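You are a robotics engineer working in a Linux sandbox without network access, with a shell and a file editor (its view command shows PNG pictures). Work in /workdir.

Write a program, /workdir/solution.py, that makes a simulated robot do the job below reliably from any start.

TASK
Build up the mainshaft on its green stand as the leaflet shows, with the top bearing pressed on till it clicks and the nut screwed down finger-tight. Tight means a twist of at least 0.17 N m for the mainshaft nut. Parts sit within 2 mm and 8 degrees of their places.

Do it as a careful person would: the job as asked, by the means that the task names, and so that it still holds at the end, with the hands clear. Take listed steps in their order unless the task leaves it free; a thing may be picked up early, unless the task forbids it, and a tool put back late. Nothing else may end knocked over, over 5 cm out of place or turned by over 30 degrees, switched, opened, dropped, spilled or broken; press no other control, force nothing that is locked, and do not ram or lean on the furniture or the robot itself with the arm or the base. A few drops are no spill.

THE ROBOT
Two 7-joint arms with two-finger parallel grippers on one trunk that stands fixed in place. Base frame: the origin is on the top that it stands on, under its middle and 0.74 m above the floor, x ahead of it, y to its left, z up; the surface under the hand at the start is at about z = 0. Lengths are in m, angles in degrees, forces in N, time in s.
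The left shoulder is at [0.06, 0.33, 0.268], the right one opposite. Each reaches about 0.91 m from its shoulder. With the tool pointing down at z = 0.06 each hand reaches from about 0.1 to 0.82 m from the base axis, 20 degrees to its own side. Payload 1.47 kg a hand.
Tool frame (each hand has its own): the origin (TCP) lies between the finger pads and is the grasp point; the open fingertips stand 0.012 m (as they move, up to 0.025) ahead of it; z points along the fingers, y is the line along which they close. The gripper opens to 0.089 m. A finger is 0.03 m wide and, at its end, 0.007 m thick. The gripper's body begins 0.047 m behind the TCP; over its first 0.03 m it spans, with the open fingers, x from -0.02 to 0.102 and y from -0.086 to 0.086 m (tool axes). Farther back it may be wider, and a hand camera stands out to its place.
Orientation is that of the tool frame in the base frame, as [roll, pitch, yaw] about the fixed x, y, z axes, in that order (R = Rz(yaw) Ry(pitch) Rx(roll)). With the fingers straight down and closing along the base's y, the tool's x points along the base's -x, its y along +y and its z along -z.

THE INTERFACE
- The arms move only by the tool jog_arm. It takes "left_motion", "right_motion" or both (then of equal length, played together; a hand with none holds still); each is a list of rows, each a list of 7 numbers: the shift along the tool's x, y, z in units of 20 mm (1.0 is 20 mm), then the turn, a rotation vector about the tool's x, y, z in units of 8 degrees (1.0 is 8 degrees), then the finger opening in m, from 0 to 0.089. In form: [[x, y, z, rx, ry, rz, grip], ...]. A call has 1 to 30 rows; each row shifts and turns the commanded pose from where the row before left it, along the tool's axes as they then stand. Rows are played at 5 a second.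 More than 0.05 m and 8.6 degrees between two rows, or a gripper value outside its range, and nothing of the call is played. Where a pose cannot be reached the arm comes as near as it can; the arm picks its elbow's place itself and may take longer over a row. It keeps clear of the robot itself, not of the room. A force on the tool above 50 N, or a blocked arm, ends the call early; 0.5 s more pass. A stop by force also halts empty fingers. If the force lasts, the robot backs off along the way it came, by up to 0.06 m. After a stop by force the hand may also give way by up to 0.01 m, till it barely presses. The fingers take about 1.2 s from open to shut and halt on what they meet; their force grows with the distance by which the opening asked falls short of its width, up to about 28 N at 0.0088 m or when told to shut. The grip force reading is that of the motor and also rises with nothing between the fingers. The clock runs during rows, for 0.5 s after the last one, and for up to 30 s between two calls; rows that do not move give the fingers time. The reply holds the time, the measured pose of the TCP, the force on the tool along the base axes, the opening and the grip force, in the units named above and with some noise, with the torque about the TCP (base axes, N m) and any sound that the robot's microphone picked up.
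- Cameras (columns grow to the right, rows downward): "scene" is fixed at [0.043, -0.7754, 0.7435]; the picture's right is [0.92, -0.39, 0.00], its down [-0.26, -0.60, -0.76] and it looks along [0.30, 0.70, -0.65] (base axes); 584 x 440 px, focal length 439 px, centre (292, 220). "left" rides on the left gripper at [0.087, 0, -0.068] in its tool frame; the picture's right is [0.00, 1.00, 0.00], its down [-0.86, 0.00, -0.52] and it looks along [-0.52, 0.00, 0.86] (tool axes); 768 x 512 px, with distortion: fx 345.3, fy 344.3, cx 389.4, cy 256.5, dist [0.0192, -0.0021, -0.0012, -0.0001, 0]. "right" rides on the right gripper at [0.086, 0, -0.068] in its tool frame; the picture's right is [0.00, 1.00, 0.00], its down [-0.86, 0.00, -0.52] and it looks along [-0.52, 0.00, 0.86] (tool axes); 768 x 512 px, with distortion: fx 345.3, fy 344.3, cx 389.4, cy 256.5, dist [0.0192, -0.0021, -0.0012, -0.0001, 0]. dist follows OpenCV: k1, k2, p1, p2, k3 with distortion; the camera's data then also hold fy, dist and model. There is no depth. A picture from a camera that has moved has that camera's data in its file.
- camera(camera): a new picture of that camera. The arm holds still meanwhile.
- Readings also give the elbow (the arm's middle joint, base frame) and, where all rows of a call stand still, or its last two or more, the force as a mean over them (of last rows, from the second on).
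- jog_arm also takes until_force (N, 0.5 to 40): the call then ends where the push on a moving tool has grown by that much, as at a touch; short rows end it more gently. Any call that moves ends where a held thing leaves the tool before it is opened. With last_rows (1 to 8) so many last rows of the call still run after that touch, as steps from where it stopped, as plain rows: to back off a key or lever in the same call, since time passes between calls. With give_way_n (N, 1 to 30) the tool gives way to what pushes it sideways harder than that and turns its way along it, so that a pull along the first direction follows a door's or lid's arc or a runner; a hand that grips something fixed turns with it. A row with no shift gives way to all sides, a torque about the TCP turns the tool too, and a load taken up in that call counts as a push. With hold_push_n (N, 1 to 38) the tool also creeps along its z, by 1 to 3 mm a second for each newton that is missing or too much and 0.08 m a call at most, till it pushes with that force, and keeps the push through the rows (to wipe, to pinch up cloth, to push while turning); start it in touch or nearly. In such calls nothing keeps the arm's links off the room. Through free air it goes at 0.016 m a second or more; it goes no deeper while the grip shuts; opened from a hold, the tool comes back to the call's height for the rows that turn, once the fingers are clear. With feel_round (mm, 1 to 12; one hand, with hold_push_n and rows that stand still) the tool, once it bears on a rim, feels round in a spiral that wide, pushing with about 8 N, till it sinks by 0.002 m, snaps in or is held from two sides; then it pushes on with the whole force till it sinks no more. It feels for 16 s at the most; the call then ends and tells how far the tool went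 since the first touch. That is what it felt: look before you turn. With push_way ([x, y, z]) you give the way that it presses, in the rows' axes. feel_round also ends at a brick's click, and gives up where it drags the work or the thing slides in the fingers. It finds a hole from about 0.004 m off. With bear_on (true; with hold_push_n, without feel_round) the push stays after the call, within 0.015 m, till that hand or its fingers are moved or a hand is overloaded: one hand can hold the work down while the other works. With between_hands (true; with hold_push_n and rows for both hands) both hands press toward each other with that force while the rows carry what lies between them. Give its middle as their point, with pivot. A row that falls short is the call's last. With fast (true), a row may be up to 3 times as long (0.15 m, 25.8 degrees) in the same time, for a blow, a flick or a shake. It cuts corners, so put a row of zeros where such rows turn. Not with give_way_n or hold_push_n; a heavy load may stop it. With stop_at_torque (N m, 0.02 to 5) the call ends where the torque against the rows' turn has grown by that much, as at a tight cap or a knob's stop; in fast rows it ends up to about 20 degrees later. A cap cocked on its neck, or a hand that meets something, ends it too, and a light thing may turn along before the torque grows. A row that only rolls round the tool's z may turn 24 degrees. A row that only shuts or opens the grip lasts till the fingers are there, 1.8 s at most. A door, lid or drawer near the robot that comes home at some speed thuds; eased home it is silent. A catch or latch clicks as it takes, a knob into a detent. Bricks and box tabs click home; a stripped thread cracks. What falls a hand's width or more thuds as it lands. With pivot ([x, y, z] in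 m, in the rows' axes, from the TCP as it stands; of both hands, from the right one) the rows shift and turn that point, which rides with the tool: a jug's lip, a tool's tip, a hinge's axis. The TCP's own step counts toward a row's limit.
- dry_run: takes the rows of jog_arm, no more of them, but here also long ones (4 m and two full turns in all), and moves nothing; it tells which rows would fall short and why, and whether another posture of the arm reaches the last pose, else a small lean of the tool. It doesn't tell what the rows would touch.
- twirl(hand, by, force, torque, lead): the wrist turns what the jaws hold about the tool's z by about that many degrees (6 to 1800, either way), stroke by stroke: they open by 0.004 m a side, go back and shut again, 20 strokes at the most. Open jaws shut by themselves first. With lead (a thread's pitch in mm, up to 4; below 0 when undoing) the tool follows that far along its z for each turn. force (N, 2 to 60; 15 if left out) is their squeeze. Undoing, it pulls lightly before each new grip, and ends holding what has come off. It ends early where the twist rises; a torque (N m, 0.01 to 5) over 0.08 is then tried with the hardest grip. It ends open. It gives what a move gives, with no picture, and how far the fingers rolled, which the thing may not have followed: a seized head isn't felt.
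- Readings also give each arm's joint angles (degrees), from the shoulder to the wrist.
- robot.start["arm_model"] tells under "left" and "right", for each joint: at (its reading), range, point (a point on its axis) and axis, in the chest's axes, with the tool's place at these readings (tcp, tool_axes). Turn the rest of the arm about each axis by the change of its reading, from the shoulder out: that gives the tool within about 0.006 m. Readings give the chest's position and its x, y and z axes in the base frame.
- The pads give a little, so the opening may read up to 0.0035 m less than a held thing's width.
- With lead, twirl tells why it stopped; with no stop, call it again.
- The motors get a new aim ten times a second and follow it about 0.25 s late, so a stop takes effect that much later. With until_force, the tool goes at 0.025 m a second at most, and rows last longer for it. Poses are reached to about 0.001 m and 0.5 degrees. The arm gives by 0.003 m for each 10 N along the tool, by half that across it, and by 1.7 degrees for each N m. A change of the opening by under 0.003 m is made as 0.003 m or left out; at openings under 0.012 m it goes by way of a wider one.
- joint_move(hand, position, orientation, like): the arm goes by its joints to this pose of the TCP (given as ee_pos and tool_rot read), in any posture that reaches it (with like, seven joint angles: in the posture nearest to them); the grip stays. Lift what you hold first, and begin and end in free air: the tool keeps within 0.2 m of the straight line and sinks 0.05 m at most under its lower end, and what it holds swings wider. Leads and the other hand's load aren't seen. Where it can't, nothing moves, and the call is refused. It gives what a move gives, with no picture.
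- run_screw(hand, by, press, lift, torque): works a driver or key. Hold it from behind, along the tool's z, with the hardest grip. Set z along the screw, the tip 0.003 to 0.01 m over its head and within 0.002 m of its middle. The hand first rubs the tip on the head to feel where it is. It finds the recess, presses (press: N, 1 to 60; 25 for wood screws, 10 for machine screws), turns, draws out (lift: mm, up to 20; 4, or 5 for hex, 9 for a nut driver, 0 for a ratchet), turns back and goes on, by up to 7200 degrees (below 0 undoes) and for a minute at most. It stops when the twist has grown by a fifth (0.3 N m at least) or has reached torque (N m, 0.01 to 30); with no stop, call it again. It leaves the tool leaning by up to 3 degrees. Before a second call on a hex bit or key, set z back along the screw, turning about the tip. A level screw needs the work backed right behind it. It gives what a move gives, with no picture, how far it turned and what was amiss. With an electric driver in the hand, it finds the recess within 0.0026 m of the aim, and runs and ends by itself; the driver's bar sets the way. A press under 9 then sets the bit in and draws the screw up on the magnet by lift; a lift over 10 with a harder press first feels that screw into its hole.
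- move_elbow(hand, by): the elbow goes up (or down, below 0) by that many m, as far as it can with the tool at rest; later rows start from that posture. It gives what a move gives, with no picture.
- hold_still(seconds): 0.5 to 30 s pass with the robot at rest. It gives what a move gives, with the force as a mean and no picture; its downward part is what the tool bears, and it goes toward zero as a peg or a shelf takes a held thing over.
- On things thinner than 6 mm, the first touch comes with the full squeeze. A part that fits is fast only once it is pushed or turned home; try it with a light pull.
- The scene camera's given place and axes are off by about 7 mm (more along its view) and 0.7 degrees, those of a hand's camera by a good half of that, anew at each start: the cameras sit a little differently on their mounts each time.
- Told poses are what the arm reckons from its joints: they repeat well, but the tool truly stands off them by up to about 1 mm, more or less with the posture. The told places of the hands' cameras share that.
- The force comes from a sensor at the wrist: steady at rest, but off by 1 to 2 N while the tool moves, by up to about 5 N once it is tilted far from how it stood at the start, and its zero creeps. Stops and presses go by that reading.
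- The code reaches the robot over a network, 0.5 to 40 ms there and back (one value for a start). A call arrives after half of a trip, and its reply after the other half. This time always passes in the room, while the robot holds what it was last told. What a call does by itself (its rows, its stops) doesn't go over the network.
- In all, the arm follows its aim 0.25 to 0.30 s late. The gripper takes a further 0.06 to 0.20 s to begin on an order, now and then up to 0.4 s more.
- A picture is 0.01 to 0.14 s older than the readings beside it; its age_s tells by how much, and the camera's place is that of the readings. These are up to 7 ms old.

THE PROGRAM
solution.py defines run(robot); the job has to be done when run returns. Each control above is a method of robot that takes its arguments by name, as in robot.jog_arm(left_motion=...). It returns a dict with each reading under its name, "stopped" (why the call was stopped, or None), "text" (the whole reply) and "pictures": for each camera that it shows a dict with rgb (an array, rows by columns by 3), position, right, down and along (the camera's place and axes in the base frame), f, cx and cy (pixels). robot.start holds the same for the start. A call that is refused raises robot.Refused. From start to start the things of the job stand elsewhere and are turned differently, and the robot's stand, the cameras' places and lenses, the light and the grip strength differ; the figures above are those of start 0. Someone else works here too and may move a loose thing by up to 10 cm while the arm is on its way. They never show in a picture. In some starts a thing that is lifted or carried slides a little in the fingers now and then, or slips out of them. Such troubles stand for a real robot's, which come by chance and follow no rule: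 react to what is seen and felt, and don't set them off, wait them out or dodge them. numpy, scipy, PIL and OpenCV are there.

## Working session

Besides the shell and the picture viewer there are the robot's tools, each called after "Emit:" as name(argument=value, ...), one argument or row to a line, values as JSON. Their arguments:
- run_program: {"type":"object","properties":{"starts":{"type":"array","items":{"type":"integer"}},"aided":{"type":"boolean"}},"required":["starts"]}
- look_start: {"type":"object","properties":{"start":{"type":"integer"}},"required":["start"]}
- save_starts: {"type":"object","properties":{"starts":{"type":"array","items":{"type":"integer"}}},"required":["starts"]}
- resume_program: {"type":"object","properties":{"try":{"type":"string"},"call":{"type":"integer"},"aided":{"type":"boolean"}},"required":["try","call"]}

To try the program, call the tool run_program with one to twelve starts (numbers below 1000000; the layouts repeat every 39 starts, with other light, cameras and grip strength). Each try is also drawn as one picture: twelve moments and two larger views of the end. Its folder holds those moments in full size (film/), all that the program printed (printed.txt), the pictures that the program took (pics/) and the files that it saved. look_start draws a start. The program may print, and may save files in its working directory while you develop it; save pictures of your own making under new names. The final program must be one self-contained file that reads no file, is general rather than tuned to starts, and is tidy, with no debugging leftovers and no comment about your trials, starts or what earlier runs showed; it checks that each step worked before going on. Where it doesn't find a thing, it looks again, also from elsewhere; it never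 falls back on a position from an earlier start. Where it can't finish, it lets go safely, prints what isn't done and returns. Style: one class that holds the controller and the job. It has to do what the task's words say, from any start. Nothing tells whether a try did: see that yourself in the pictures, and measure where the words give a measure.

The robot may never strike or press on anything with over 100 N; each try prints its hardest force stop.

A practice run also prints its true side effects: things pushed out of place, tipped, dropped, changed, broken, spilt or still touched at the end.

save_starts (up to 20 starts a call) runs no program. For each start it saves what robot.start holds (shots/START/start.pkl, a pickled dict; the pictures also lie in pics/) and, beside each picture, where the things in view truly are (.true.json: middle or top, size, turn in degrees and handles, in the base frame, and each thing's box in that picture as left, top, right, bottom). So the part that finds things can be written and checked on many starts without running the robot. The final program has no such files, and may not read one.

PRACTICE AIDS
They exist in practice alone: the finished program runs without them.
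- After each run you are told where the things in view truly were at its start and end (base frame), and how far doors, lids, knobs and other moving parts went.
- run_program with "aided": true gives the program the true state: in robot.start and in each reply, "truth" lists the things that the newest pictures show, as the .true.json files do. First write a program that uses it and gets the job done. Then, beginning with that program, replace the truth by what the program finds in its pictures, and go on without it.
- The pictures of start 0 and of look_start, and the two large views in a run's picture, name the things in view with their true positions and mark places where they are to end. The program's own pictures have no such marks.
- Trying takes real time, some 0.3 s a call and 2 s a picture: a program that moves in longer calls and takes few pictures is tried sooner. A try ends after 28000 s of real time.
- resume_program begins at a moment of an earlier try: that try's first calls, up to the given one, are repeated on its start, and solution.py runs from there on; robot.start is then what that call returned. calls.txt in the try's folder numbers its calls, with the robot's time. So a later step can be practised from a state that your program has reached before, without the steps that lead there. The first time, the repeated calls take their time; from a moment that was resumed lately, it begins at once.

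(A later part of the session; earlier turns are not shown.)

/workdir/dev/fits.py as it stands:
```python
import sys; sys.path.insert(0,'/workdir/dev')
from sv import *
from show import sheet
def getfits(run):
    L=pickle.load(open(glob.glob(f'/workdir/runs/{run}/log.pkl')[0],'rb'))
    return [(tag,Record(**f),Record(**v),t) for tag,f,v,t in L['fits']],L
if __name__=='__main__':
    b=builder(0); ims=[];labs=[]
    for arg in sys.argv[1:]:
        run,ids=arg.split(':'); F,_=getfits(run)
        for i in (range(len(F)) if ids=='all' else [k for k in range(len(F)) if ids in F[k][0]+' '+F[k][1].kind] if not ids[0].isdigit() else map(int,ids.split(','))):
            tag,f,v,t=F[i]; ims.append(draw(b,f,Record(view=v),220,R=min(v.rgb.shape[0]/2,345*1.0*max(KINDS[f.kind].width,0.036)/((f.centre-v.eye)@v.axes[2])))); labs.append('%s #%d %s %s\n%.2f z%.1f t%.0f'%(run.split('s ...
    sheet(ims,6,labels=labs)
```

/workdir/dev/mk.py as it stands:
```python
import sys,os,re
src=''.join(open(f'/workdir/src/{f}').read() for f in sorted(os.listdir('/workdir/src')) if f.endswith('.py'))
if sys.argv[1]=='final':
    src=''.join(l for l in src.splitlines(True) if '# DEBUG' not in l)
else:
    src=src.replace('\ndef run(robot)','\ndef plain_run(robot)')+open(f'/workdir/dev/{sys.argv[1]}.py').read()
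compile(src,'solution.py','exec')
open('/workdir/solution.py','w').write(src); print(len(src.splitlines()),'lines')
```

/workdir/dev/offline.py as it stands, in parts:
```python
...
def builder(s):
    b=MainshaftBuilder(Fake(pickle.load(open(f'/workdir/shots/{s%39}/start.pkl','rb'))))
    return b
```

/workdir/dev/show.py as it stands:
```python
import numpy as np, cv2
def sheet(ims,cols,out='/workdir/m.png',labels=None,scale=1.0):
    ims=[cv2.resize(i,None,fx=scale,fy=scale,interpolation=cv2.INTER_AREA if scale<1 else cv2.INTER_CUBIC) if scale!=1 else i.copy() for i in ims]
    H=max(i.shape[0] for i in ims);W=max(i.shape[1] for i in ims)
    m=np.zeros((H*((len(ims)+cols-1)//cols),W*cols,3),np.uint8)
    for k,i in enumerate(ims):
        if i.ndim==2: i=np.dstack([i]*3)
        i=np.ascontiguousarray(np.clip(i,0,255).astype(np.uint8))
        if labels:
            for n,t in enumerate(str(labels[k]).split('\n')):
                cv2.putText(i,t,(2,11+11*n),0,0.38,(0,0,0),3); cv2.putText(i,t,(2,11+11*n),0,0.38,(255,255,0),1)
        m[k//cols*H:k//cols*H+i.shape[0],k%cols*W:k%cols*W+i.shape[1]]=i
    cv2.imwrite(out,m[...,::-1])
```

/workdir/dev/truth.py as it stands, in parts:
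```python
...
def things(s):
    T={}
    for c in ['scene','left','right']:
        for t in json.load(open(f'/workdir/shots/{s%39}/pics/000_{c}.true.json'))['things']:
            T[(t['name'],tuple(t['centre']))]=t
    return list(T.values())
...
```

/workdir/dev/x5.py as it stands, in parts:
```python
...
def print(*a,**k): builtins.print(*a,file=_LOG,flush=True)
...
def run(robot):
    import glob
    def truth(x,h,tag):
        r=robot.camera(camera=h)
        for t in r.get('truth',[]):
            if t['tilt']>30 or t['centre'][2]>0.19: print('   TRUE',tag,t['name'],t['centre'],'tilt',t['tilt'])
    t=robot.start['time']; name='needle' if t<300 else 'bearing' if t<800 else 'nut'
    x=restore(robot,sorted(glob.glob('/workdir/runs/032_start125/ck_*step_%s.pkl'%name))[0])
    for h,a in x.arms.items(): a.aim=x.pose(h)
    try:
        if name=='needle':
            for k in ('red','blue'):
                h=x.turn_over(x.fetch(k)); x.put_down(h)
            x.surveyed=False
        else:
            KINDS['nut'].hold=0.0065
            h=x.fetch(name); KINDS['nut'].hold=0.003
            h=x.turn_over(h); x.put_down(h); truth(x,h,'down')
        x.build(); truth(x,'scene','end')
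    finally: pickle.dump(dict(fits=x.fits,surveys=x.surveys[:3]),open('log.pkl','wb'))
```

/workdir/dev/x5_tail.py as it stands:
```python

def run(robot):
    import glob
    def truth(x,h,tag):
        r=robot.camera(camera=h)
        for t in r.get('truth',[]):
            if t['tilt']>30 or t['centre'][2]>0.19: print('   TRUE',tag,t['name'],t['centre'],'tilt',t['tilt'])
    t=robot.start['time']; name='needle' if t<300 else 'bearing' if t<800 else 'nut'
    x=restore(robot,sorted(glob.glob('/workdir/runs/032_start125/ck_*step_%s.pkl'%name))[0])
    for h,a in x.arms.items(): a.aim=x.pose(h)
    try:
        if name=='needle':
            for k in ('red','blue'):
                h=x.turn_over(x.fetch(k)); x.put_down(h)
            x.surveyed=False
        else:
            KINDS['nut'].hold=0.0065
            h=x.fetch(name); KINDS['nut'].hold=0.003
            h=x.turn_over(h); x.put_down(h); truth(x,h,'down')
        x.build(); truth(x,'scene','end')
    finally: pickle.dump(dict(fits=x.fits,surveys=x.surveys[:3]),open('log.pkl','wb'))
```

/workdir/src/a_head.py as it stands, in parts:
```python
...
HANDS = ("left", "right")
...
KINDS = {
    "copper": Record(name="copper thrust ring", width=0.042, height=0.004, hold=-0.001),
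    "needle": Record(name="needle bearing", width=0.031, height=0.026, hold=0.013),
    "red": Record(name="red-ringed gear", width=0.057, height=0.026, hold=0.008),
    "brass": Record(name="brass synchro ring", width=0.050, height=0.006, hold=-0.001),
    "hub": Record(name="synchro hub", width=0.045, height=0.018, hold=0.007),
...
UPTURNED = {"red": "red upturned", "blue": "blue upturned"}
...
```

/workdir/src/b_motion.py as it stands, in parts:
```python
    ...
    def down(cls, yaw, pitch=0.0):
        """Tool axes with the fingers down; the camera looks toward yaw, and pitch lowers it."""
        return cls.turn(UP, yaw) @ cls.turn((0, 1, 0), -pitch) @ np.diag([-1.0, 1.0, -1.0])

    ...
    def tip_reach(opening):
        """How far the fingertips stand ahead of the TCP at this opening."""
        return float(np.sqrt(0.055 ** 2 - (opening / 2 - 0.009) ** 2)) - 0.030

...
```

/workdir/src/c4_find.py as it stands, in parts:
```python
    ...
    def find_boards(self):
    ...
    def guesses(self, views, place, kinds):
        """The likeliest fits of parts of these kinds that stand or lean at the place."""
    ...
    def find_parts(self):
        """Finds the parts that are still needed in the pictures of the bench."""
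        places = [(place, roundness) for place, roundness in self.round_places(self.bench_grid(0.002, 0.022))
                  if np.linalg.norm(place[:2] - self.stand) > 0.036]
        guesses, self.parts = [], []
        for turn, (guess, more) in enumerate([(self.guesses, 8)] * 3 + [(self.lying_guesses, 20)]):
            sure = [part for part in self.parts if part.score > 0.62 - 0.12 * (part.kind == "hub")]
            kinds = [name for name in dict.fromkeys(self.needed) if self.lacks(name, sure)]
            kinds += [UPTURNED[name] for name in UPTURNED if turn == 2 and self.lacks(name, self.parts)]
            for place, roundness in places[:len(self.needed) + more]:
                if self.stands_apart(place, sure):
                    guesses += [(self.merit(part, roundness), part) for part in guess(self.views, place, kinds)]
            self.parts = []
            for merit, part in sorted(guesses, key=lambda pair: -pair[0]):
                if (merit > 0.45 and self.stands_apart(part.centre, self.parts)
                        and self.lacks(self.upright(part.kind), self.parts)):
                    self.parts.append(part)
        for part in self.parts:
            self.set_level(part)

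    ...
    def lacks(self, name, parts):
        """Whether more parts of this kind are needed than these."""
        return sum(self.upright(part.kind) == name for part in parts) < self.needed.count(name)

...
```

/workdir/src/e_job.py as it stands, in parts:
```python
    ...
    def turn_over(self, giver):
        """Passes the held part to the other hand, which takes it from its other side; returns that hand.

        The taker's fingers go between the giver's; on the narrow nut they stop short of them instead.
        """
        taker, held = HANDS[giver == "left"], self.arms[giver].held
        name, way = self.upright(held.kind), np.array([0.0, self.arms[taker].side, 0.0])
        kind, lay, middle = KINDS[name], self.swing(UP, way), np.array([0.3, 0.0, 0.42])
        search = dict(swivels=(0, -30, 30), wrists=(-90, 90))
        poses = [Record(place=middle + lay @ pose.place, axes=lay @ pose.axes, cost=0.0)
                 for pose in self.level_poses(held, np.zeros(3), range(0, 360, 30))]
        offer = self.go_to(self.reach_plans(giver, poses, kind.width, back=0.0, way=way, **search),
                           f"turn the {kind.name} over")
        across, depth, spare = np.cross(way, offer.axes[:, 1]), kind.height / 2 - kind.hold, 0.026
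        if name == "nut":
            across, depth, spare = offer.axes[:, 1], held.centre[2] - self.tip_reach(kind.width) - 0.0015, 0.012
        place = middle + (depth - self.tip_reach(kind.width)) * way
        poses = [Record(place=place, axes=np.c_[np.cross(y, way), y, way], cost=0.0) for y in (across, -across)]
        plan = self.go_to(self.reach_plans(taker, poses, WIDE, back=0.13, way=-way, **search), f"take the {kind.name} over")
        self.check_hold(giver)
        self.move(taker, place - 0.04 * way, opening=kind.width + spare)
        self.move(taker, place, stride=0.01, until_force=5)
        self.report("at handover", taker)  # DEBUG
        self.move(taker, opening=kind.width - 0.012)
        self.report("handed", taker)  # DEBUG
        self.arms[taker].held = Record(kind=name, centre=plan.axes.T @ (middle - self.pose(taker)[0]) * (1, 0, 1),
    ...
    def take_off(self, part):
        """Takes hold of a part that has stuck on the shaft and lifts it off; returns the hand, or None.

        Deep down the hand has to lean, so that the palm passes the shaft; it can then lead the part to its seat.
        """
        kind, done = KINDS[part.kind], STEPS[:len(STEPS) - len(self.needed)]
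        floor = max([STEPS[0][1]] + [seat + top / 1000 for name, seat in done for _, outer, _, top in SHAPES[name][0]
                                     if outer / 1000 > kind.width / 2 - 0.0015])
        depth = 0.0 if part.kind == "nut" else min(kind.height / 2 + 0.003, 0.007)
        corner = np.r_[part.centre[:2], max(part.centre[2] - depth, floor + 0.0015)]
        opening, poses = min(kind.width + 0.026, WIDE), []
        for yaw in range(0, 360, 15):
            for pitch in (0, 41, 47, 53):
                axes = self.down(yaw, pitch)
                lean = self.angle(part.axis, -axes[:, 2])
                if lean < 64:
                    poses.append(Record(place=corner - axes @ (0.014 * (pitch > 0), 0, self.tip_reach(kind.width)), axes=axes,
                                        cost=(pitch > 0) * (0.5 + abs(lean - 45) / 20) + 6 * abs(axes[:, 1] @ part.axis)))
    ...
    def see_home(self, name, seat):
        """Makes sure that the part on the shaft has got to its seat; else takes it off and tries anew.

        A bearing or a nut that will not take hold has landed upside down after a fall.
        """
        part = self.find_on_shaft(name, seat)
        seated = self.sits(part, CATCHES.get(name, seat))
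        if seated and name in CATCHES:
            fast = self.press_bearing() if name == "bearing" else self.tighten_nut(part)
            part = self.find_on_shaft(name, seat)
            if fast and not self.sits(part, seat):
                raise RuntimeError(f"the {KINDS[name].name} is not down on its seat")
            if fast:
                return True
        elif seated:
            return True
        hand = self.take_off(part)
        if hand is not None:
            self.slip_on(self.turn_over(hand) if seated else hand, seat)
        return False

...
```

```bash
cd /workdir; cat > t.py <<'E'
import sys; sys.path.insert(0,'/workdir/dev')
from fits import *
from multiprocessing import Pool
import os
def one(d):
    d=os.path.basename(d); F,L=getfits(d); S=L['surveys'][0]
    b=builder(int(d.split('start')[1])); b.stand=S['stand']; b.needed=S['needed']; b.stack_top=S['stack_top']; b.views=[Record(**v) for v in S['views']]
    for h in HANDS: vars(b.arms[h]).update(S['arms'][h])
    b.find_boards(); out=[]
    for t in things(int(d.split('start')[1])%39):
        k=SHORT.get(t['name'])
        if k in UPTURNED:
            p=np.r_[t['centre'][:2],0.022]
            r=[max([g.score for g in b.guesses(b.views,p,[n])]+[0]) for n in (k,UPTURNED[k])]
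            out.append((k,d,*np.round(r,2)))
    return out
R=sum(Pool(6).map(one,sorted(glob.glob('runs/029_*')+glob.glob('runs/032_*')+glob.glob('runs/033_*'))),[])
for k in UPTURNED:
    A=[r for r in R if r[0]==k]; A.sort(key=lambda r:r[2]-r[3]); print(k,len(A),min(r[2] for r in A),max(r[3] for r in A)); [print('  ',r) for r in A[:5]]
E
python t.py
```

```text
red 35 0.68 0.78
   ('red', '032_start122', np.float64(0.76), np.float64(0.78))
   ('red', '029_start80', np.float64(0.68), np.float64(0.54))
   ('red', '029_start88', np.float64(0.72), np.float64(0.56))
   ('red', '032_start136', np.float64(0.79), np.float64(0.53))
   ('red', '032_start125', np.float64(0.81), np.float64(0.54))
blue 34 0.87 0.44
   ('blue', '032_start136', np.float64(0.94), np.float64(0.44))
   ('blue', '029_start91', np.float64(0.94), np.float64(0.35))
   ('blue', '029_start113', np.float64(0.87), np.float64(0.25))
   ('blue', '033_start140', np.float64(0.99), np.float64(0.35))
   ('blue', '029_start80', np.float64(0.99), np.float64(0.31))
```

```bash
cd /workdir; python - <<'E'
def sub(f,a,b):
    s=open(f).read(); assert s.count(a)==1,(f,a,s.count(a)); open(f,'w').write(s.replace(a,b))
sub('src/c4_find.py','''            kinds += [UPTURNED[name] for name in UPTURNED if turn == 2 and self.lacks(name, self.parts)]
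''','''            likely = [part for part in self.parts if part.score > 0.55]
            kinds += [UPTURNED[name] for name in UPTURNED if turn == 2 and self.lacks(name, likely)]
''')
E
cat dev/x4.py dev/x5_tail.py > dev/x5.py; python dev/mk.py x5
```

```text
1766 lines
```

Emit:
resume_program(
  try="032_start125",
  call=691,
  aided=true,
)

```text
start 125: the program ran to its end; ended at 1119 s after 94 calls; force stops 0; side effects: none; picture: runs/037_start125/film.png
truly, at the start (base frame, m): copper thrust ring middle [0.253, -0.233, 0.019], turned -88.0 degrees; needle bearing middle [0.102, 0.096, 0.013], turned 144.0 degrees; red-ringed gear middle [0.186, 0.214, 0.019], turned 163.0 degrees; brass synchro ring middle [0.24, 0.02, 0.02], turned -57.0 degrees; synchro hub middle [0.154, -0.427, 0.009], turned 129.0 degrees; grooved shift sleeve middle [0.296, 0.115, 0.021], turned -89.0 degrees; brass synchro ring middle [0.341, -0.314, 0.02], turned -22.0 degrees; needle bearing middle [0.39, -0.141, 0.013], turned -146.0 degrees; blue-ringed gear middle [0.412, -0.402, 0.022], turned 105.0 degrees; yellow-ringed gear middle [0.422, -0.066, 0.009], turned 42.0 degrees; distance sleeve middle [0.389, 0.196, 0.015], turned -141.0 degrees; green-ringed gear middle [0.167, -0.133, 0.008], turned -54.0 degrees; black lock washer middle [0.325, 0.19, 0.019], turned 53.0 degrees; mainshaft bearing middle [0.443, -0.324, 0.016], turned 83.0 degrees; mainshaft nut middle [0.139, -0.029, 0.007], turned 7.0 degrees; right gear board middle [0.341, -0.314, 0.009], turned -88.0 degrees
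truly, at the end (base frame, m): red-ringed gear middle [0.28, -0.101, 0.071], turned 88.0 degrees; grooved shift sleeve middle [0.28, -0.1, 0.093], turned -104.0 degrees; brass synchro ring middle [0.28, -0.1, 0.105], turned 19.0 degrees; blue-ringed gear middle [0.28, -0.1, 0.115], turned 165.0 degrees; yellow-ringed gear middle [0.28, -0.1, 0.137], turned 29.0 degrees; distance sleeve middle [0.28, -0.1, 0.151], turned -147.0 degrees; green-ringed gear middle [0.28, -0.1, 0.165], turned -29.0 degrees; black lock washer middle [0.28, -0.1, 0.189], turned 51.0 degrees; mainshaft bearing middle [0.28, -0.1, 0.18], turned 92.0 degrees; mainshaft nut middle [0.28, -0.1, 0.197], turned 138.0 degrees
```

```bash
cd /workdir; cut -c1-260 runs/037_start125/log.txt; cat runs/037_start125/printed.txt
```

```text
plan right 217.28828876679404 0 0.018 0.08 [ 75. -20.   0. 158.   0.  42.  38.]
  #0 sight nut [138.8 -29.7   7.7] tilt 1 score 1.00
  #1 sight nut [138.5 -30.1   6.3] tilt 0 score 1.01
  closed r 138.8 -30.1 31.5  F [0.1, 0.0, -0.4] -0.01 w 0.0239 28.3 
  at handover l 298.8 26.8 419.3  F [0.3, 0.2, -0.1] -0.01 w 0.0357 0.0 
  handed l 299.3 26.9 420.3  F [1.1, -0.5, 1.1] 0.14 w 0.0239 27.8 
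  put down pitch 0 l 371.4 76.2 41.3 TOUCH F [-0.1, 0.2, 1.1] 0.02 w 0.0239 28.1 
   TRUE down mainshaft nut [0.372, 0.076, 0.016] tilt 180
== nut 915.2
plan left 170.00000000000003 0 0.018 0.12 [ 39.  -3.  -0. 140.   0.  43.  29.]
  #2 sight nut [371.9  76.7  16.7] tilt 1 score 1.00
plan left 141.1582350619738 0 0.018 0.09 [ 39.  -3.  -0. 141.   0.  43.   0.]
  #3 sight nut [371.4  76.8  15.6] tilt 1 score 0.98
  #4 sight nut [370.7  77.   14.8] tilt 1 score 1.02
  closed l 371.0 76.5 37.6  F [0.3, 0.1, 0.6] 0.02 w 0.0239 27.8 
  #5 held nut [280.1 -98.5 261.7] tilt 1 score 0.65
     held [-0.1 -0.  22.1] -> [-0.1 -0.  22.2] pitch -0.0 -> -1.0
     PEEK nut l off [-1.   0.   0.3] tool xy [-0.5  0.9] tilt 179 yaw 150.0
  lower 188.0 -> 199.2 l 279.3 -98.6 227.9 TOUCH F [0.5, -0.2, 1.2] 0.03 w 0.0239 27.3 
  #6 on shaft 9.4 0.6/0.26 nut [279.7 -99.  205.9] tilt 1 score 0.72
  #7 on shaft 9.4 0.6/0.26 nut [279.7 -99.  205.9] tilt 1 score 0.72
  twirl l 280.1 -100.0 221.9  F [0.3, 0.1, 0.3] 0.02 w 0.0372 0.1 ['fingers rolled: 1000.0', 'strokes: 7']
  twirl l 279.9 -99.6 217.3  F [-0.2, 0.1, 0.5] 0.03 w 0.0416 0.1 ['fingers rolled: 1050.0', 'strokes: 7']
  STOP 1107.4 the twist at the wrist rose to the torque asked for
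  twirl l 279.8 -100.3 216.4 the twist at the wrist rose to the torque asked for F [0.3, -0.1, 0.4] 0.02 w 0.0372 0.1 ['fingers rolled: 105.0', 'strokes: 3']
  #8 on shaft -0.1 0.7/0.61 nut [279.9 -99.  196.4] tilt 1 score 0.61
  #9 on shaft -0.1 0.7/0.61 nut [279.9 -99.  196.4] tilt 1 score 0.61
The mainshaft is built up, with the bearing pressed home and the nut tight.
   TRUE end mainshaft nut [0.28, -0.1, 0.197] tilt 180
```

```bash
cd /workdir; python - <<'E'
def sub(f,a,b):
    s=open(f).read(); assert s.count(a)==1,(f,a,s.count(a)); open(f,'w').write(s.replace(a,b))
f='src/e_job.py'
sub(f,'''        """Passes the held part to the other hand, which takes it from its other side; returns that hand.

        The taker's fingers go between the giver's; on the narrow nut they stop short of them instead.
        """
''','''        """Passes the held part to the other hand, which takes it crosswise from its other side; returns that hand."""
''')
sub(f,'''        across, depth, spare = np.cross(way, offer.axes[:, 1]), kind.height / 2 - kind.hold, 0.026
        if name == "nut":
            across, depth, spare = offer.axes[:, 1], held.centre[2] - self.tip_reach(kind.width) - 0.0015, 0.012
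        place = middle + (depth - self.tip_reach(kind.width)) * way
''','''        across, spare = np.cross(way, offer.axes[:, 1]), 0.026
        place = middle + (kind.height / 2 - kind.hold - self.tip_reach(kind.width)) * way
''')
sub(f,'''        depth = 0.0 if part.kind == "nut" else min(kind.height / 2 + 0.003, 0.007)
''','''        depth = min(kind.height / 2 + 0.003, 0.007)
''')
sub(f,'''        A bearing or a nut that will not take hold has landed upside down after a fall.
''','''        A bearing that slides down to its seat but will not click there is upside down.
''')
sub(f,'self.turn_over(hand) if seated else hand','self.turn_over(hand) if seated and name == "bearing" else hand')
s=open('dev/x5_tail.py').read().replace("            KINDS['nut'].hold=0.0065\n","").replace("; KINDS['nut'].hold=0.003","")
open('dev/x5_tail.py','w').write(s)
E
cat dev/x4.py dev/x5_tail.py > dev/x5.py; python dev/mk.py x5
```

```text
1760 lines
```

Emit:
resume_program(
  try="032_start125",
  call=609,
  aided=true,
)

```text
start 125: the program ran to its end; ended at 1206 s after 248 calls; force stops 0; side effects: none; picture: runs/038_start125/film.png
truly, at the start (base frame, m): copper thrust ring middle [0.253, -0.233, 0.019], turned -88.0 degrees; needle bearing middle [0.102, 0.096, 0.013], turned 144.0 degrees; red-ringed gear middle [0.186, 0.214, 0.019], turned 163.0 degrees; brass synchro ring middle [0.24, 0.02, 0.02], turned -57.0 degrees; synchro hub middle [0.154, -0.427, 0.009], turned 129.0 degrees; grooved shift sleeve middle [0.296, 0.115, 0.021], turned -89.0 degrees; brass synchro ring middle [0.341, -0.314, 0.02], turned -22.0 degrees; needle bearing middle [0.39, -0.141, 0.013], turned -146.0 degrees; blue-ringed gear middle [0.412, -0.402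, 0.022], turned 105.0 degrees; yellow-ringed gear middle [0.422, -0.066, 0.009], turned 42.0 degrees; distance sleeve middle [0.389, 0.196, 0.015], turned -141.0 degrees; green-ringed gear middle [0.167, -0.133, 0.008], turned -54.0 degrees; black lock washer middle [0.325, 0.19, 0.019], turned 53.0 degrees; mainshaft bearing middle [0.443, -0.324, 0.016], turned 83.0 degrees; mainshaft nut middle [0.139, -0.029, 0.007], turned 7.0 degrees; right gear board middle [0.341, -0.314, 0.009], turned -88.0 degrees
truly, at the end (base frame, m): red-ringed gear middle [0.28, -0.101, 0.071], turned 88.0 degrees; grooved shift sleeve middle [0.28, -0.1, 0.093], turned -104.0 degrees; brass synchro ring middle [0.28, -0.1, 0.105], turned 19.0 degrees; blue-ringed gear middle [0.28, -0.1, 0.115], turned 165.0 degrees; yellow-ringed gear middle [0.28, -0.1, 0.137], turned 29.0 degrees; distance sleeve middle [0.28, -0.1, 0.151], turned -147.0 degrees; green-ringed gear middle [0.28, -0.1, 0.165], turned -29.0 degrees; black lock washer middle [0.28, -0.101, 0.189], turned 52.0 degrees; mainshaft bearing middle [0.28, -0.1, 0.18], turned -88.0 degrees; mainshaft nut middle [0.28, -0.1, 0.197], turned 58.0 degrees
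```

```bash
cd /workdir; cut -c1-260 runs/038_start125/log.txt; cat runs/038_start125/printed.txt
```

```text
plan right 210 0 0.018 0.14 [  1.  -6.  -0. 144.   0.  42. -29.]
  #0 sight bearing [ 442.7 -324.2   16.3] tilt 1 score 1.05
  #1 sight bearing [ 442.4 -324.4   16.2] tilt 1 score 1.05
  closed r 442.0 -324.7 34.9  F [0.0, 0.5, -0.2] -0.02 w 0.0464 27.5 
refused right [  3.4 -15.1   0.3 146.9 -21.   17.3 -25.5] [ 13.  -8.   0. 146. -81. -82. -19.] it found no way there; nothing moved
jogged [ 32.   -8.7 -19.  146.1 -82.  -79.  -19.2] None
  at handover l 300.4 19.0 419.5  F [0.7, 0.3, -0.1] -0.07 w 0.0733 0.1 
  handed l 299.7 19.0 420.1  F [-2.0, 0.9, 1.2] -0.13 w 0.0464 27.5 
  put down pitch 0 l 372.2 76.4 36.0 TOUCH F [0.3, 0.0, 1.3] 0.02 w 0.0464 27.5 
   TRUE down mainshaft bearing [0.372, 0.076, 0.016] tilt 180
== bearing 815.1
plan left 135 0 0.018 0.1 [ 39.  -3.  -0. 140.   0.  42.  -6.]
  #2 sight bearing [371.5  76.9  16.3] tilt 1 score 1.08
  #3 sight bearing [371.4  77.3  16. ] tilt 1 score 1.08
  closed l 371.3 76.9 34.9  F [0.0, -0.5, 1.0] 0.03 w 0.0456 27.7 
  #4 held bearing [280.  -99.3 262.2] tilt 1 score 0.83
     held [-0.2 -0.  18.9] -> [ 0.2 -0.  18.8] pitch -0.1 -> -0.4
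  gauge 2.21 l 278.0 -97.0 216.1 TOUCH F [0.1, -0.4, -0.8] 0.02 w 0.0456 27.4 
  gauge -2.87 l 280.9 -101.2 217.1 TOUCH F [0.2, -0.1, -0.9] 0.02 w 0.0456 28.5 
    GAUGE bearing left shift -0.33 play 2.54/2.20
  gauge 2.79 l 277.2 -100.1 216.8 TOUCH F [0.9, 0.2, -0.2] 0.02 w 0.0456 27.8 
  gauge -2.54 l 281.8 -97.4 216.7 TOUCH F [-0.2, -0.3, -0.3] 0.02 w 0.0456 27.9 
    GAUGE bearing left shift 0.13 play 2.67/2.20
     PEEK bearing l off [-1.  0. -0.] tool xy [-0.5  0.9] tilt 180 yaw 164.0
  lower 171.0 -> 173.5 l 279.3 -99.4 199.3 TOUCH F [0.3, -0.5, 0.8] 0.03 w 0.0456 28.1 
  #5 on shaft -0.4 0.3/0.64 bearing [279.3 -99.1 179.6] tilt 1 score 0.64
  #6 on shaft -0.4 0.3/0.64 bearing [279.3 -99.1 179.6] tilt 1 score 0.64
  on bearing l 280.0 -99.7 212.6 TOUCH F [-0.1, 0.5, 1.4] 0.03 w 0.0229 0.2 
  pressed l 280.0 -101.7 211.3  F [-3.6, 6.2, 23.4] 0.04 w 0.0288 3.6 
  STOP 873.8 stopped in row 3 (left hand): the held thing left the tool; the commanded pose is now the measured one
  pressed l 280.3 -100.7 212.5 stopped in row 3 (left hand): the held thing left the tool; the commanded pose is now the measured one F [0.4, -0.2, 0.5] 0.02 w 0.0231 0.1 
  #7 on shaft 0.1 0.9/0.77 bearing [280.1 -98.7 180.1] tilt 1 score 0.77
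  #8 on shaft 0.1 0.9/0.77 bearing [280.1 -98.7 180.1] tilt 1 score 0.77
take off left [ 0. -0. -1.] 0.0 0.06 [ 63.   1.  -0. 110.   0.  69. -12.]
  closed l 279.9 -98.4 195.9  F [0.4, 0.3, 0.4] 0.02 w 0.0468 27.6 
off posture left [  80.6  -59.7  -38.3  156.3   79.9   27.2 -175.3] [ 13.  -7.   0. 145. -80. -82. -19.]
off posture left [  91.6  -69.2  -43.5  157.9   68.2   15.2 -168.9] [ 13.  -7.   0. 145. -80. -82. -19.]
refused left [  91.6  -69.2  -43.5  157.9   68.2   15.2 -168.9] [ 50. -31. -22. 149.  -6. -38. -94.] it found no way there; nothing moved
jogged [  90.9  -44.6  -38.2  145.9   31.5  -44.  -143.9] None
off posture left [  90.9  -44.6  -38.2  145.9   31.5  -44.  -143.9] [ 13.  -7.   0. 145. -80. -82. -19.]
  at handover r 299.6 -18.8 419.9  F [-2.7, 4.2, 0.4] -0.41 w 0.0729 0.1 
  handed r 299.5 -18.8 419.9  F [-3.0, 4.0, 0.5] -0.39 w 0.0473 27.5 
  #9 held bearing [ 279.1 -101.1  262.6] tilt 1 score 0.89
     held [ 0.3  0.  18.8] -> [-0.  -0.  18.2] pitch 0.0 -> 0.3
  gauge 2.37 r 278.6 -102.4 216.2 TOUCH F [0.9, 0.4, -0.8] -0.03 w 0.0468 27.7 
  gauge -3.17 r 281.2 -97.5 215.4 TOUCH F [-0.6, -0.4, -0.6] -0.02 w 0.0468 28.0 
    GAUGE bearing right shift -0.40 play 2.77/2.20
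  gauge 2.96 r 282.5 -101.4 216.8 TOUCH F [-0.4, 0.3, -0.5] -0.03 w 0.0468 28.3 
  gauge -2.59 r 277.6 -98.8 216.4 TOUCH F [0.9, -0.8, -0.8] -0.03 w 0.0468 27.5 
    GAUGE bearing right shift 0.18 play 2.77/2.20
     PEEK bearing r off [ 0.  0. -0.] tool xy [0. 0.] tilt 1 yaw -89.0
  lower 171.0 -> 175.2 r 280.3 -99.8 200.4 TOUCH F [0.2, -0.3, -0.4] -0.01 w 0.0468 27.7 
  #10 on shaft 2.0 0.4/0.80 bearing [279.5 -99.7 182. ] tilt 1 score 0.80
  #11 on shaft 2.0 0.4/0.80 bearing [279.5 -99.7 182. ] tilt 1 score 0.80
  on bearing r 279.9 -99.8 213.4 TOUCH F [-0.3, -0.3, 0.6] -0.02 w 0.0231 0.1 
   ['heard: snap'] 971.4
  pressed r 280.5 -98.4 212.7  F [-6.7, -3.8, 25.9] -0.06 w 0.0208 1.6 ['heard: snap']
  #12 on shaft 0.8 0.4/0.76 bearing [ 279.5 -100.1  180.8] tilt 1 score 0.76
  #13 on shaft 0.8 0.4/0.76 bearing [ 279.5 -100.1  180.8] tilt 1 score 0.76
== washer 978.8
plan left 120 0 0.018 0.04 [ 28. -24.   0. 160.   0.  45. -32.]
  #14 sight washer [324.5 191.2  18.2] tilt 1 score 1.02
  #15 sight washer [324.2 190.9  18.7] tilt 1 score 0.97
  closed l 324.3 191.7 40.5  F [0.0, 0.3, 0.7] 0.02 w 0.0309 27.4 
  #16 held washer [279.8 -99.1 262.1] tilt 1 score 0.93
     held [ 0.4  0.  22. ] -> [ 0.2  0.  22.4] pitch -0.1 -> -0.9
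     PEEK washer l off [0.  0.  0.6] tool xy [0. 0.] tilt 1 yaw 53.0
  lower 185.0 -> 188.7 l 279.1 -99.1 212.6 TOUCH F [0.0, 0.4, 1.2] 0.02 w 0.0309 28.0 
  #17 on shaft 2.1 0.6/0.57 washer [279.6 -99.4 190.6] tilt 2 score 0.57
  #18 on shaft 2.1 0.6/0.57 washer [279.6 -99.4 190.6] tilt 2 score 0.57
== nut 1012.7
plan right 217.28828876679404 0 0.018 0.1 [ 75. -19.   0. 158.   0.  41.  38.]
  #19 sight nut [139.3 -29.8   7.7] tilt 2 score 0.94
  #20 sight nut [138.8 -30.1   6.5] tilt 1 score 1.01
  closed r 138.7 -30.4 28.3  F [0.0, -0.2, -0.3] -0.02 w 0.0239 27.7 
  #21 held nut [ 279.5 -100.3  262. ] tilt 0 score 0.64
     held [ 0.3 -0.  21.8] -> [ 0.3  0.  22. ] pitch 0.1 -> 0.5
     PEEK nut r off [0.  0.  0.2] tool xy [0. 0.] tilt 0 yaw 10.0
  lower 188.0 -> 199.1 r 279.3 -100.5 227.6 TOUCH F [0.0, 0.2, -0.2] -0.02 w 0.0239 28.1 
  #22 on shaft 9.6 0.2/0.70 nut [ 279.7 -100.1  206.1] tilt 1 score 0.70
  #23 on shaft 9.6 0.2/0.70 nut [ 279.7 -100.1  206.1] tilt 1 score 0.70
  twirl r 279.9 -100.3 224.5  F [0.2, 0.0, -0.6] -0.02 w 0.0412 0.1 ['fingers rolled: 1060.0', 'strokes: 7']
  STOP 1193.8 the twist at the wrist rose to the torque asked for
  twirl r 280.1 -100.4 220.3 the twist at the wrist rose to the torque asked for F [0.0, -0.1, -0.6] -0.01 w 0.0363 0.1 ['fingers rolled: 1019.0', 'strokes: 8']
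  #24 on shaft 0.9 0.2/0.60 nut [ 279.6 -100.2  197.4] tilt 1 score 0.60
  #25 on shaft 0.9 0.2/0.60 nut [ 279.6 -100.2  197.4] tilt 1 score 0.60
The mainshaft is built up, with the bearing pressed home and the nut tight.
   TRUE end mainshaft nut [0.28, -0.1, 0.197] tilt 0
```

Emit:
resume_program(
  try="032_start125",
  call=104,
  aided=true,
)

```text
start 125: the program ran to its end; ended at 1266 s after 809 calls; force stops 0; side effects: none; picture: runs/039_start125/film.png
truly, at the start (base frame, m): copper thrust ring middle [0.253, -0.233, 0.019], turned -88.0 degrees; needle bearing middle [0.102, 0.096, 0.013], turned 144.0 degrees; red-ringed gear middle [0.186, 0.214, 0.019], turned 163.0 degrees; brass synchro ring middle [0.24, 0.02, 0.02], turned -57.0 degrees; synchro hub middle [0.154, -0.427, 0.009], turned 129.0 degrees; grooved shift sleeve middle [0.296, 0.115, 0.021], turned -89.0 degrees; brass synchro ring middle [0.341, -0.314, 0.02], turned -22.0 degrees; needle bearing middle [0.39, -0.141, 0.013], turned -146.0 degrees; blue-ringed gear middle [0.412, -0.402, 0.022], turned 105.0 degrees; yellow-ringed gear middle [0.422, -0.066, 0.009], turned 42.0 degrees; distance sleeve middle [0.389, 0.196, 0.015], turned -141.0 degrees; green-ringed gear middle [0.167, -0.133, 0.008], turned -54.0 degrees; black lock washer middle [0.325, 0.19, 0.019], turned 53.0 degrees; mainshaft bearing middle [0.443, -0.324, 0.016], turned 83.0 degrees; mainshaft nut middle [0.139, -0.029, 0.007], turned 7.0 degrees; right gear board middle [0.341, -0.314, 0.009], turned -88.0 degrees
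truly, at the end (base frame, m): red-ringed gear middle [0.279, -0.1, 0.071], turned 77.0 degrees; brass synchro ring middle [0.279, -0.101, 0.105], turned -86.0 degrees; grooved shift sleeve middle [0.28, -0.1, 0.093], turned -104.0 degrees; blue-ringed gear middle [0.279, -0.101, 0.115], turned 0.0 degrees; yellow-ringed gear middle [0.28, -0.1, 0.137], turned 33.0 degrees; distance sleeve middle [0.28, -0.1, 0.151], turned -146.0 degrees; green-ringed gear middle [0.28, -0.1, 0.165], turned -32.0 degrees; black lock washer middle [0.281, -0.1, 0.189], turned 52.0 degrees; mainshaft bearing middle [0.28, -0.1, 0.18], turned 92.0 degrees; mainshaft nut middle [0.28, -0.1, 0.197], turned 56.0 degrees
```

```bash
cd /workdir; grep -v -i "gauge" runs/039_start125/log.txt | cut -c1-330 | head -130; cat runs/039_start125/printed.txt
```

```text
plan right 315 -28 0.018 1.51 [ 80.  14.  -6. 124.  26.  27. -85.]
  #0 sight red [185.7 214.2  19.1] tilt 15 score 1.10
  #1 sight red [185.8 214.   19.5] tilt 15 score 1.13
  closed r 184.1 211.4 37.0  F [-0.4, 1.0, 0.2] -0.02 w 0.0571 27.9 
  at handover l 299.7 15.8 420.0  F [-0.2, -0.1, -0.1] 0.04 w 0.0827 0.1 
  handed l 299.6 15.8 420.0  F [-0.8, 0.1, 0.1] 0.05 w 0.0571 28.1 
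  put down pitch 0 l 371.7 75.9 36.5 TOUCH F [-0.2, 0.1, 0.4] 0.0 w 0.0567 28.0 
plan right 165 0 0.018 0.03 [-12. -12.  -0. 148.   0.  44.   3.]
  #2 sight blue [ 411.1 -402.6   22.7] tilt 1 score 1.13
  #3 sight blue [ 411.8 -402.3   23.2] tilt 1 score 1.10
  closed r 410.8 -401.6 45.6  F [-0.2, 0.9, -0.1] -0.02 w 0.0521 27.9 
  at handover l 300.2 24.0 419.6  F [0.1, -0.2, -0.4] -0.01 w 0.0777 0.0 
  handed l 299.6 24.3 420.3  F [-2.1, 1.8, 0.8] -0.04 w 0.0504 27.9 
  put down pitch 0 l 84.5 -69.4 37.8 TOUCH F [0.0, -0.6, 0.5] 0.0 w 0.0504 26.7 
== needle 253.5
survey 16 views 302.7 {'left': (True, array([-2.7,  1. ,  2.4, -1.4, -5.4, -1.8])), 'right': (True, array([ 0.3,  4.1,  7.7,  1. ,  5.2, -4.2]))} 2 boards
  brass 340 -314 20 t0 0.98; yellow 421 -65 8 t0 0.92; bearing 443 -324 16 t0 0.88; washer 325 192 19 t0 0.87; green 166 -132 8 t0 0.81; needle 390 -140 13 t0 0.81; brass 240 21 20 t0 0.79; needle 101 97 13 t0 0.78; spacer 389 198 15 t0 0.76; shift 296 116 21 t0 0.74; blue upturned 83 -69 12 t0 0.79; hub 153 -426 9 t0 0.64; red 
plan right 210 0 0.018 0.07 [ 30.  -7.  -0. 145.   0.  42.  -0.]
  #4 sight needle [ 390.  -141.2   13.9] tilt 1 score 0.98
  #5 sight needle [ 390.1 -141.3   14.1] tilt 1 score 0.97
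  closed r 389.5 -141.8 38.0  F [0.0, -0.2, -0.2] -0.01 w 0.0309 28.2 
  #6 held needle [ 278.4 -100.4  261.8] tilt 0 score 0.82
     held [ 0.2 -0.  25. ] -> [-0.3 -0.  25.6] pitch 0.1 -> -0.1
     PEEK needle r off [0.  0.  0.7] tool xy [0. 0.] tilt 0 yaw -136.0
  lower 126.5 -> 126.0 r 278.7 -100.7 164.6  F [0.1, 0.0, -0.4] -0.01 w 0.0309 28.6 
  #7 on shaft -0.7 0.3/0.70 needle [279.7 -99.8  70.3] tilt 2 score 0.70
  #8 on shaft -0.7 0.3/0.70 needle [279.7 -99.8  70.3] tilt 2 score 0.70
== red 363.9
plan left 135 0 0.018 0.08 [ 39.  -4.  -0. 140.   0.  44.  -6.]
  #9 sight red upturned [371.1  77.1  22.2] tilt 0 score 0.95
  #10 sight red upturned [371.1  76.8  22.1] tilt 0 score 0.93
  closed l 370.4 76.7 44.2  F [-1.3, -1.3, 0.6] -0.01 w 0.0565 27.7 
refused left [ 29.5  -8.    6.2 140.7 -19.1  16.6  -9.8] [ 12.  -8.   0. 146. -81. -82. -19.] it found no way there; nothing moved
jogged [ 28.   -8.8 -15.6 146.5 -81.9 -79.7 -18.9] None
  at handover r 300.4 -16.7 420.4  F [-2.5, 4.0, 0.4] -0.39 w 0.0827 0.0 
  handed r 300.1 -16.7 420.6  F [-4.0, 3.8, 1.3] -0.4 w 0.0565 27.9 
  #11 held red [ 280.1 -100.7  261.7] tilt 1 score 0.68
     held [-0.6  0.  16.7] -> [-0.6 -0.  16.8] pitch 0.0 -> 0.5
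     PEEK red r off [0.  0.  0.1] tool xy [0. 0.] tilt 0 yaw 82.0
  lower 135.3 -> 135.9 r 280.2 -99.8 165.7  F [0.2, -0.2, -0.2] -0.01 w 0.0565 27.4 
     PEEK red r off [0.  0.  0.4] tool xy [0. 0.] tilt 0 yaw 82.0
  #12 on shaft -1.7 1.6/0.88 red [ 278.2 -100.2   69.3] tilt 1 score 0.88
  #13 on shaft -1.7 1.6/0.88 red [ 278.2 -100.2   69.3] tilt 1 score 0.88
== brass 447.6
plan right 180 0 0.018 0.01 [  3. -29.   0. 163.   0.  45.   3.]
  #14 sight brass [ 340.3 -314.8   20.5] tilt 1 score 0.99
  #15 sight brass [ 340.2 -314.9   20.7] tilt 0 score 0.98
  closed r 339.4 -315.0 39.4  F [0.0, 0.0, 0.4] -0.01 w 0.0496 27.5 
  #16 held brass [279.3 -99.7 262.9] tilt 0 score 0.84
     held [ 0.3 -0.  19.4] -> [ 0.6 -0.  18.5] pitch 0.2 -> 0.6
     PEEK brass r off [ 0.  -1.  -0.7] tool xy [-0.6  0.8] tilt 0 yaw 18.0
  lower 143.6 -> 143.4 r 277.8 -101.8 164.9  F [0.2, -0.2, -1.0] -0.01 w 0.0496 27.6 
     PEEK brass r off [ 0.   0.  -0.7] tool xy [0. 0.] tilt 0 yaw 19.0
  #17 on shaft 0.7 1.8/0.96 brass [278.3 -99.1  81.7] tilt 1 score 0.96
  #18 on shaft 0.7 1.8/0.96 brass [278.3 -99.1  81.7] tilt 1 score 0.96
== hub 494.4
plan right 255 -28 0.018 1.99 [ -52.  -41.  -26.  170.   -0.   71. -144.]
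  #19 sight hub [ 153.4 -427.2    5.7] tilt 0 score 0.65
  #20 sight hub [ 153.5 -427.3    7.5] tilt 0 score 0.71
  closed r 152.1 -432.1 31.2  F [-0.7, 0.8, -0.1] -0.07 w 0.0447 27.8 
  #21 held hub [ 278.7 -100.6  261.3] tilt 1 score 0.67
     held [-5.7  0.  22.1] -> [-5.8 -0.  22.2] pitch -27.8 -> -26.3
     PEEK hub r off [0.  0.  0.6] tool xy [0. 0.] tilt 1 yaw 134.0
  lower 129.9 -> 171.4 r 278.9 -104.7 202.8 TOUCH F [-0.5, 0.5, -1.7] -0.06 w 0.0447 28.3 
  lower 129.9 -> 130.4 r 280.8 -105.1 161.9  F [1.1, 1.2, -2.1] -0.06 w 0.0447 28.0 
  #22 on shaft -0.5 0.2/0.54 hub [ 279.6 -100.2   92.5] tilt 2 score 0.54
  #23 on shaft -0.5 0.2/0.54 hub [ 279.6 -100.2   92.5] tilt 2 score 0.54
== shift 549.2
plan left 135 0 0.018 0.01 [ 42. -20.   0. 156.   0.  44.  -3.]
  #24 sight shift [295.7 116.   21. ] tilt 1 score 0.83
  #25 sight shift [295.8 116.1  21.1] tilt 1 score 0.83
  closed l 295.3 116.1 42.7  F [-0.7, -0.1, 0.9] 0.01 w 0.0601 27.9 
  #26 held shift [278.6 -99.5 261.6] tilt 0 score 0.79
     held [ 0.4 -0.  21.7] -> [ 0.4 -0.  21.4] pitch 0.2 -> -0.3
     PEEK shift l off [ 0.   0.  -0.1] tool xy [0. 0.] tilt 0 yaw -104.0
  lower 131.7 -> 130.8 l 280.0 -98.4 164.2  F [0.3, 0.0, -1.0] 0.0 w 0.0601 27.7 
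     PEEK shift l off [ 0.   0.  -0.3] tool xy [0. 0.] tilt 0 yaw -104.0
  #27 on shaft -0.9 0.0/0.69 shift [279.2 -98.9  92.1] tilt 0 score 0.69
  #28 on shaft -0.9 0.0/0.69 shift [279.2 -98.9  92.1] tilt 0 score 0.69
== brass 605.1
plan left 150 0 0.018 0.05 [ 60. -12.   0. 149.   0.  42.  30.]
  #29 sight brass [239.7  21.   20.9] tilt 0 score 0.93
  #30 sight brass [239.7  21.2  20.3] tilt 0 score 0.90
  closed l 239.6 21.0 38.6  F [0.4, -0.2, 0.9] 0.0 w 0.0504 27.9 
  #31 held brass [279.7 -99.3 262.3] tilt 0 score 0.88
     held [-0.1 -0.  18.6] -> [ 0.1 -0.  17.9] pitch 0.1 -> 0.3
     PEEK brass l off [ 0.   0.  -0.4] tool xy [0. 0.] tilt 0 yaw -87.0
  lower 144.1 -> 143.1 l 279.1 -98.5 164.0  F [0.5, 0.0, -0.1] 0.0 w 0.0504 27.8 
     PEEK brass l off [ 0.   0.  -0.6] tool xy [0. 0.] tilt 0 yaw -87.0
  #32 on shaft 1.6 0.4/0.79 brass [279.1 -99.3 106.6] tilt 1 score 0.79
  #33 on shaft 1.6 0.4/0.79 brass [279.1 -99.3 106.6] tilt 1 score 0.79
== needle 652.6
plan right 270 0 0.018 0.17 [ 85.   2.  -0. 135.   0.  44.  -5.]
  #34 sight needle [101.6  95.5  11.9] tilt 1 score 0.91
  #35 sight needle [101.8  95.2  12.1] tilt 1 score 0.93
  closed r 101.8 95.5 37.3  F [0.1, -0.4, -0.2] -0.02 w 0.0309 27.9 
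  #36 held needle [ 279.7 -101.1  261.1] tilt 1 score 0.83
     held [ 0.2 -0.  24.3] -> [-0.3  0.  24.8] pitch 0.0 -> -0.5
     PEEK needle r off [0.  0.  0.1] tool xy [0. 0.] tilt 0 yaw 93.0
  lower 127.2 -> 127.5 r 279.6 -100.8 165.3  F [0.1, 0.0, -1.0] -0.02 w 0.0309 28.3 
  #37 on shaft 1.4 1.2/0.30 needle [280.9 -99.6 116.4] tilt 6 score 0.49
  #38 on shaft 1.4 1.2/0.30 needle [280.9 -99.6 116.4] tilt 6 score 0.49
== blue 705.1
plan left 120 0 0.018 0.4 [ 87.  -3.  -0. 141.   0.  41.  27.]
  #39 sight blue upturned [ 83.9 -68.8  14.4] tilt 3 score 0.70
  #40 sight blue upturned [ 83.7 -68.7  14. ] tilt 3 score 0.67
  closed l 83.5 -68.0 29.5  F [0.3, 0.0, 0.6] 0.03 w 0.0521 27.6 
refused left [ 53.5 -18.3   5.2 142.3 -38.4  -5.7   2.8] [ 13.  -8.   0. 146. -80. -81. -19.] it found no way there; nothing moved
jogged [ 36.3  -8.8 -22.6 146.  -81.9 -78.2 -19.2] None
  at handover r 299.5 -23.7 420.2  F [-2.7, 4.1, 0.4] -0.41 w 0.0777 0.0 
  handed r 299.4 -23.8 420.2  F [-3.6, 4.2, 0.8] -0.45 w 0.0521 27.4 
  #41 held blue [ 279.2 -100.5  261.9] tilt 0 score 0.98
     held [ 0.1  0.  23.8] -> [-0.2  0.  22.8] pitch 0.0 -> -0.2
     PEEK blue r off [ 0.   0.  -0.6] tool xy [0. 0.] tilt 0 yaw 0.0
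  lower 129.7 -> 130.1 r 280.1 -99.8 165.4  F [0.1, 0.3, -0.1] -0.02 w 0.0521 27.8 
     PEEK blue r off [ 0.   0.  -0.3] tool xy [0. 0.] tilt 0 yaw 0.0
  #42 on shaft 2.0 1.0/1.04 blue [ 278.9 -100.4  116.5] tilt 2 score 1.04
  #43 on shaft 2.0 1.0/1.04 blue [ 278.9 -100.4  116.5] tilt 2 score 1.04
== yellow 789.7
plan right 210 0 0.018 0.24 [ 36.   6.  -0. 131.   0.  43.   6.]
  #44 sight yellow [421.3 -66.4   8.9] tilt 1 score 1.06
  #45 sight yellow [420.8 -66.4   8.5] tilt 0 score 1.02
  closed r 420.7 -66.1 28.3  F [0.5, 0.0, -0.3] -0.01 w 0.046 27.9 
  #46 held yellow [ 280.  -100.6  261.8] tilt 0 score 0.99
     held [ 0.   0.  19.8] -> [ 0.5  0.  19.7] pitch 0.1 -> 0.2
     PEEK yellow r off [ 0.   0.  -0.2] tool xy [0. 0.] tilt 0 yaw 53.0
  lower 136.8 -> 173.6 r 278.7 -100.5 201.8 TOUCH F [0.3, 0.1, -2.3] -0.01 w 0.0456 28.1 
  lower 136.8 -> 172.0 r 279.4 -101.1 200.2 TOUCH F [0.0, 0.3, -2.2] -0.02 w 0.0456 28.1 
  lower 136.8 -> 135.8 r 278.8 -100.5 164.0  F [0.3, 0.6, -2.4] -0.03 w 0.0456 27.9 
  #47 on shaft 0.6 0.3/0.98 yellow [279.7 -99.8 137.1] tilt 2 score 0.98
```

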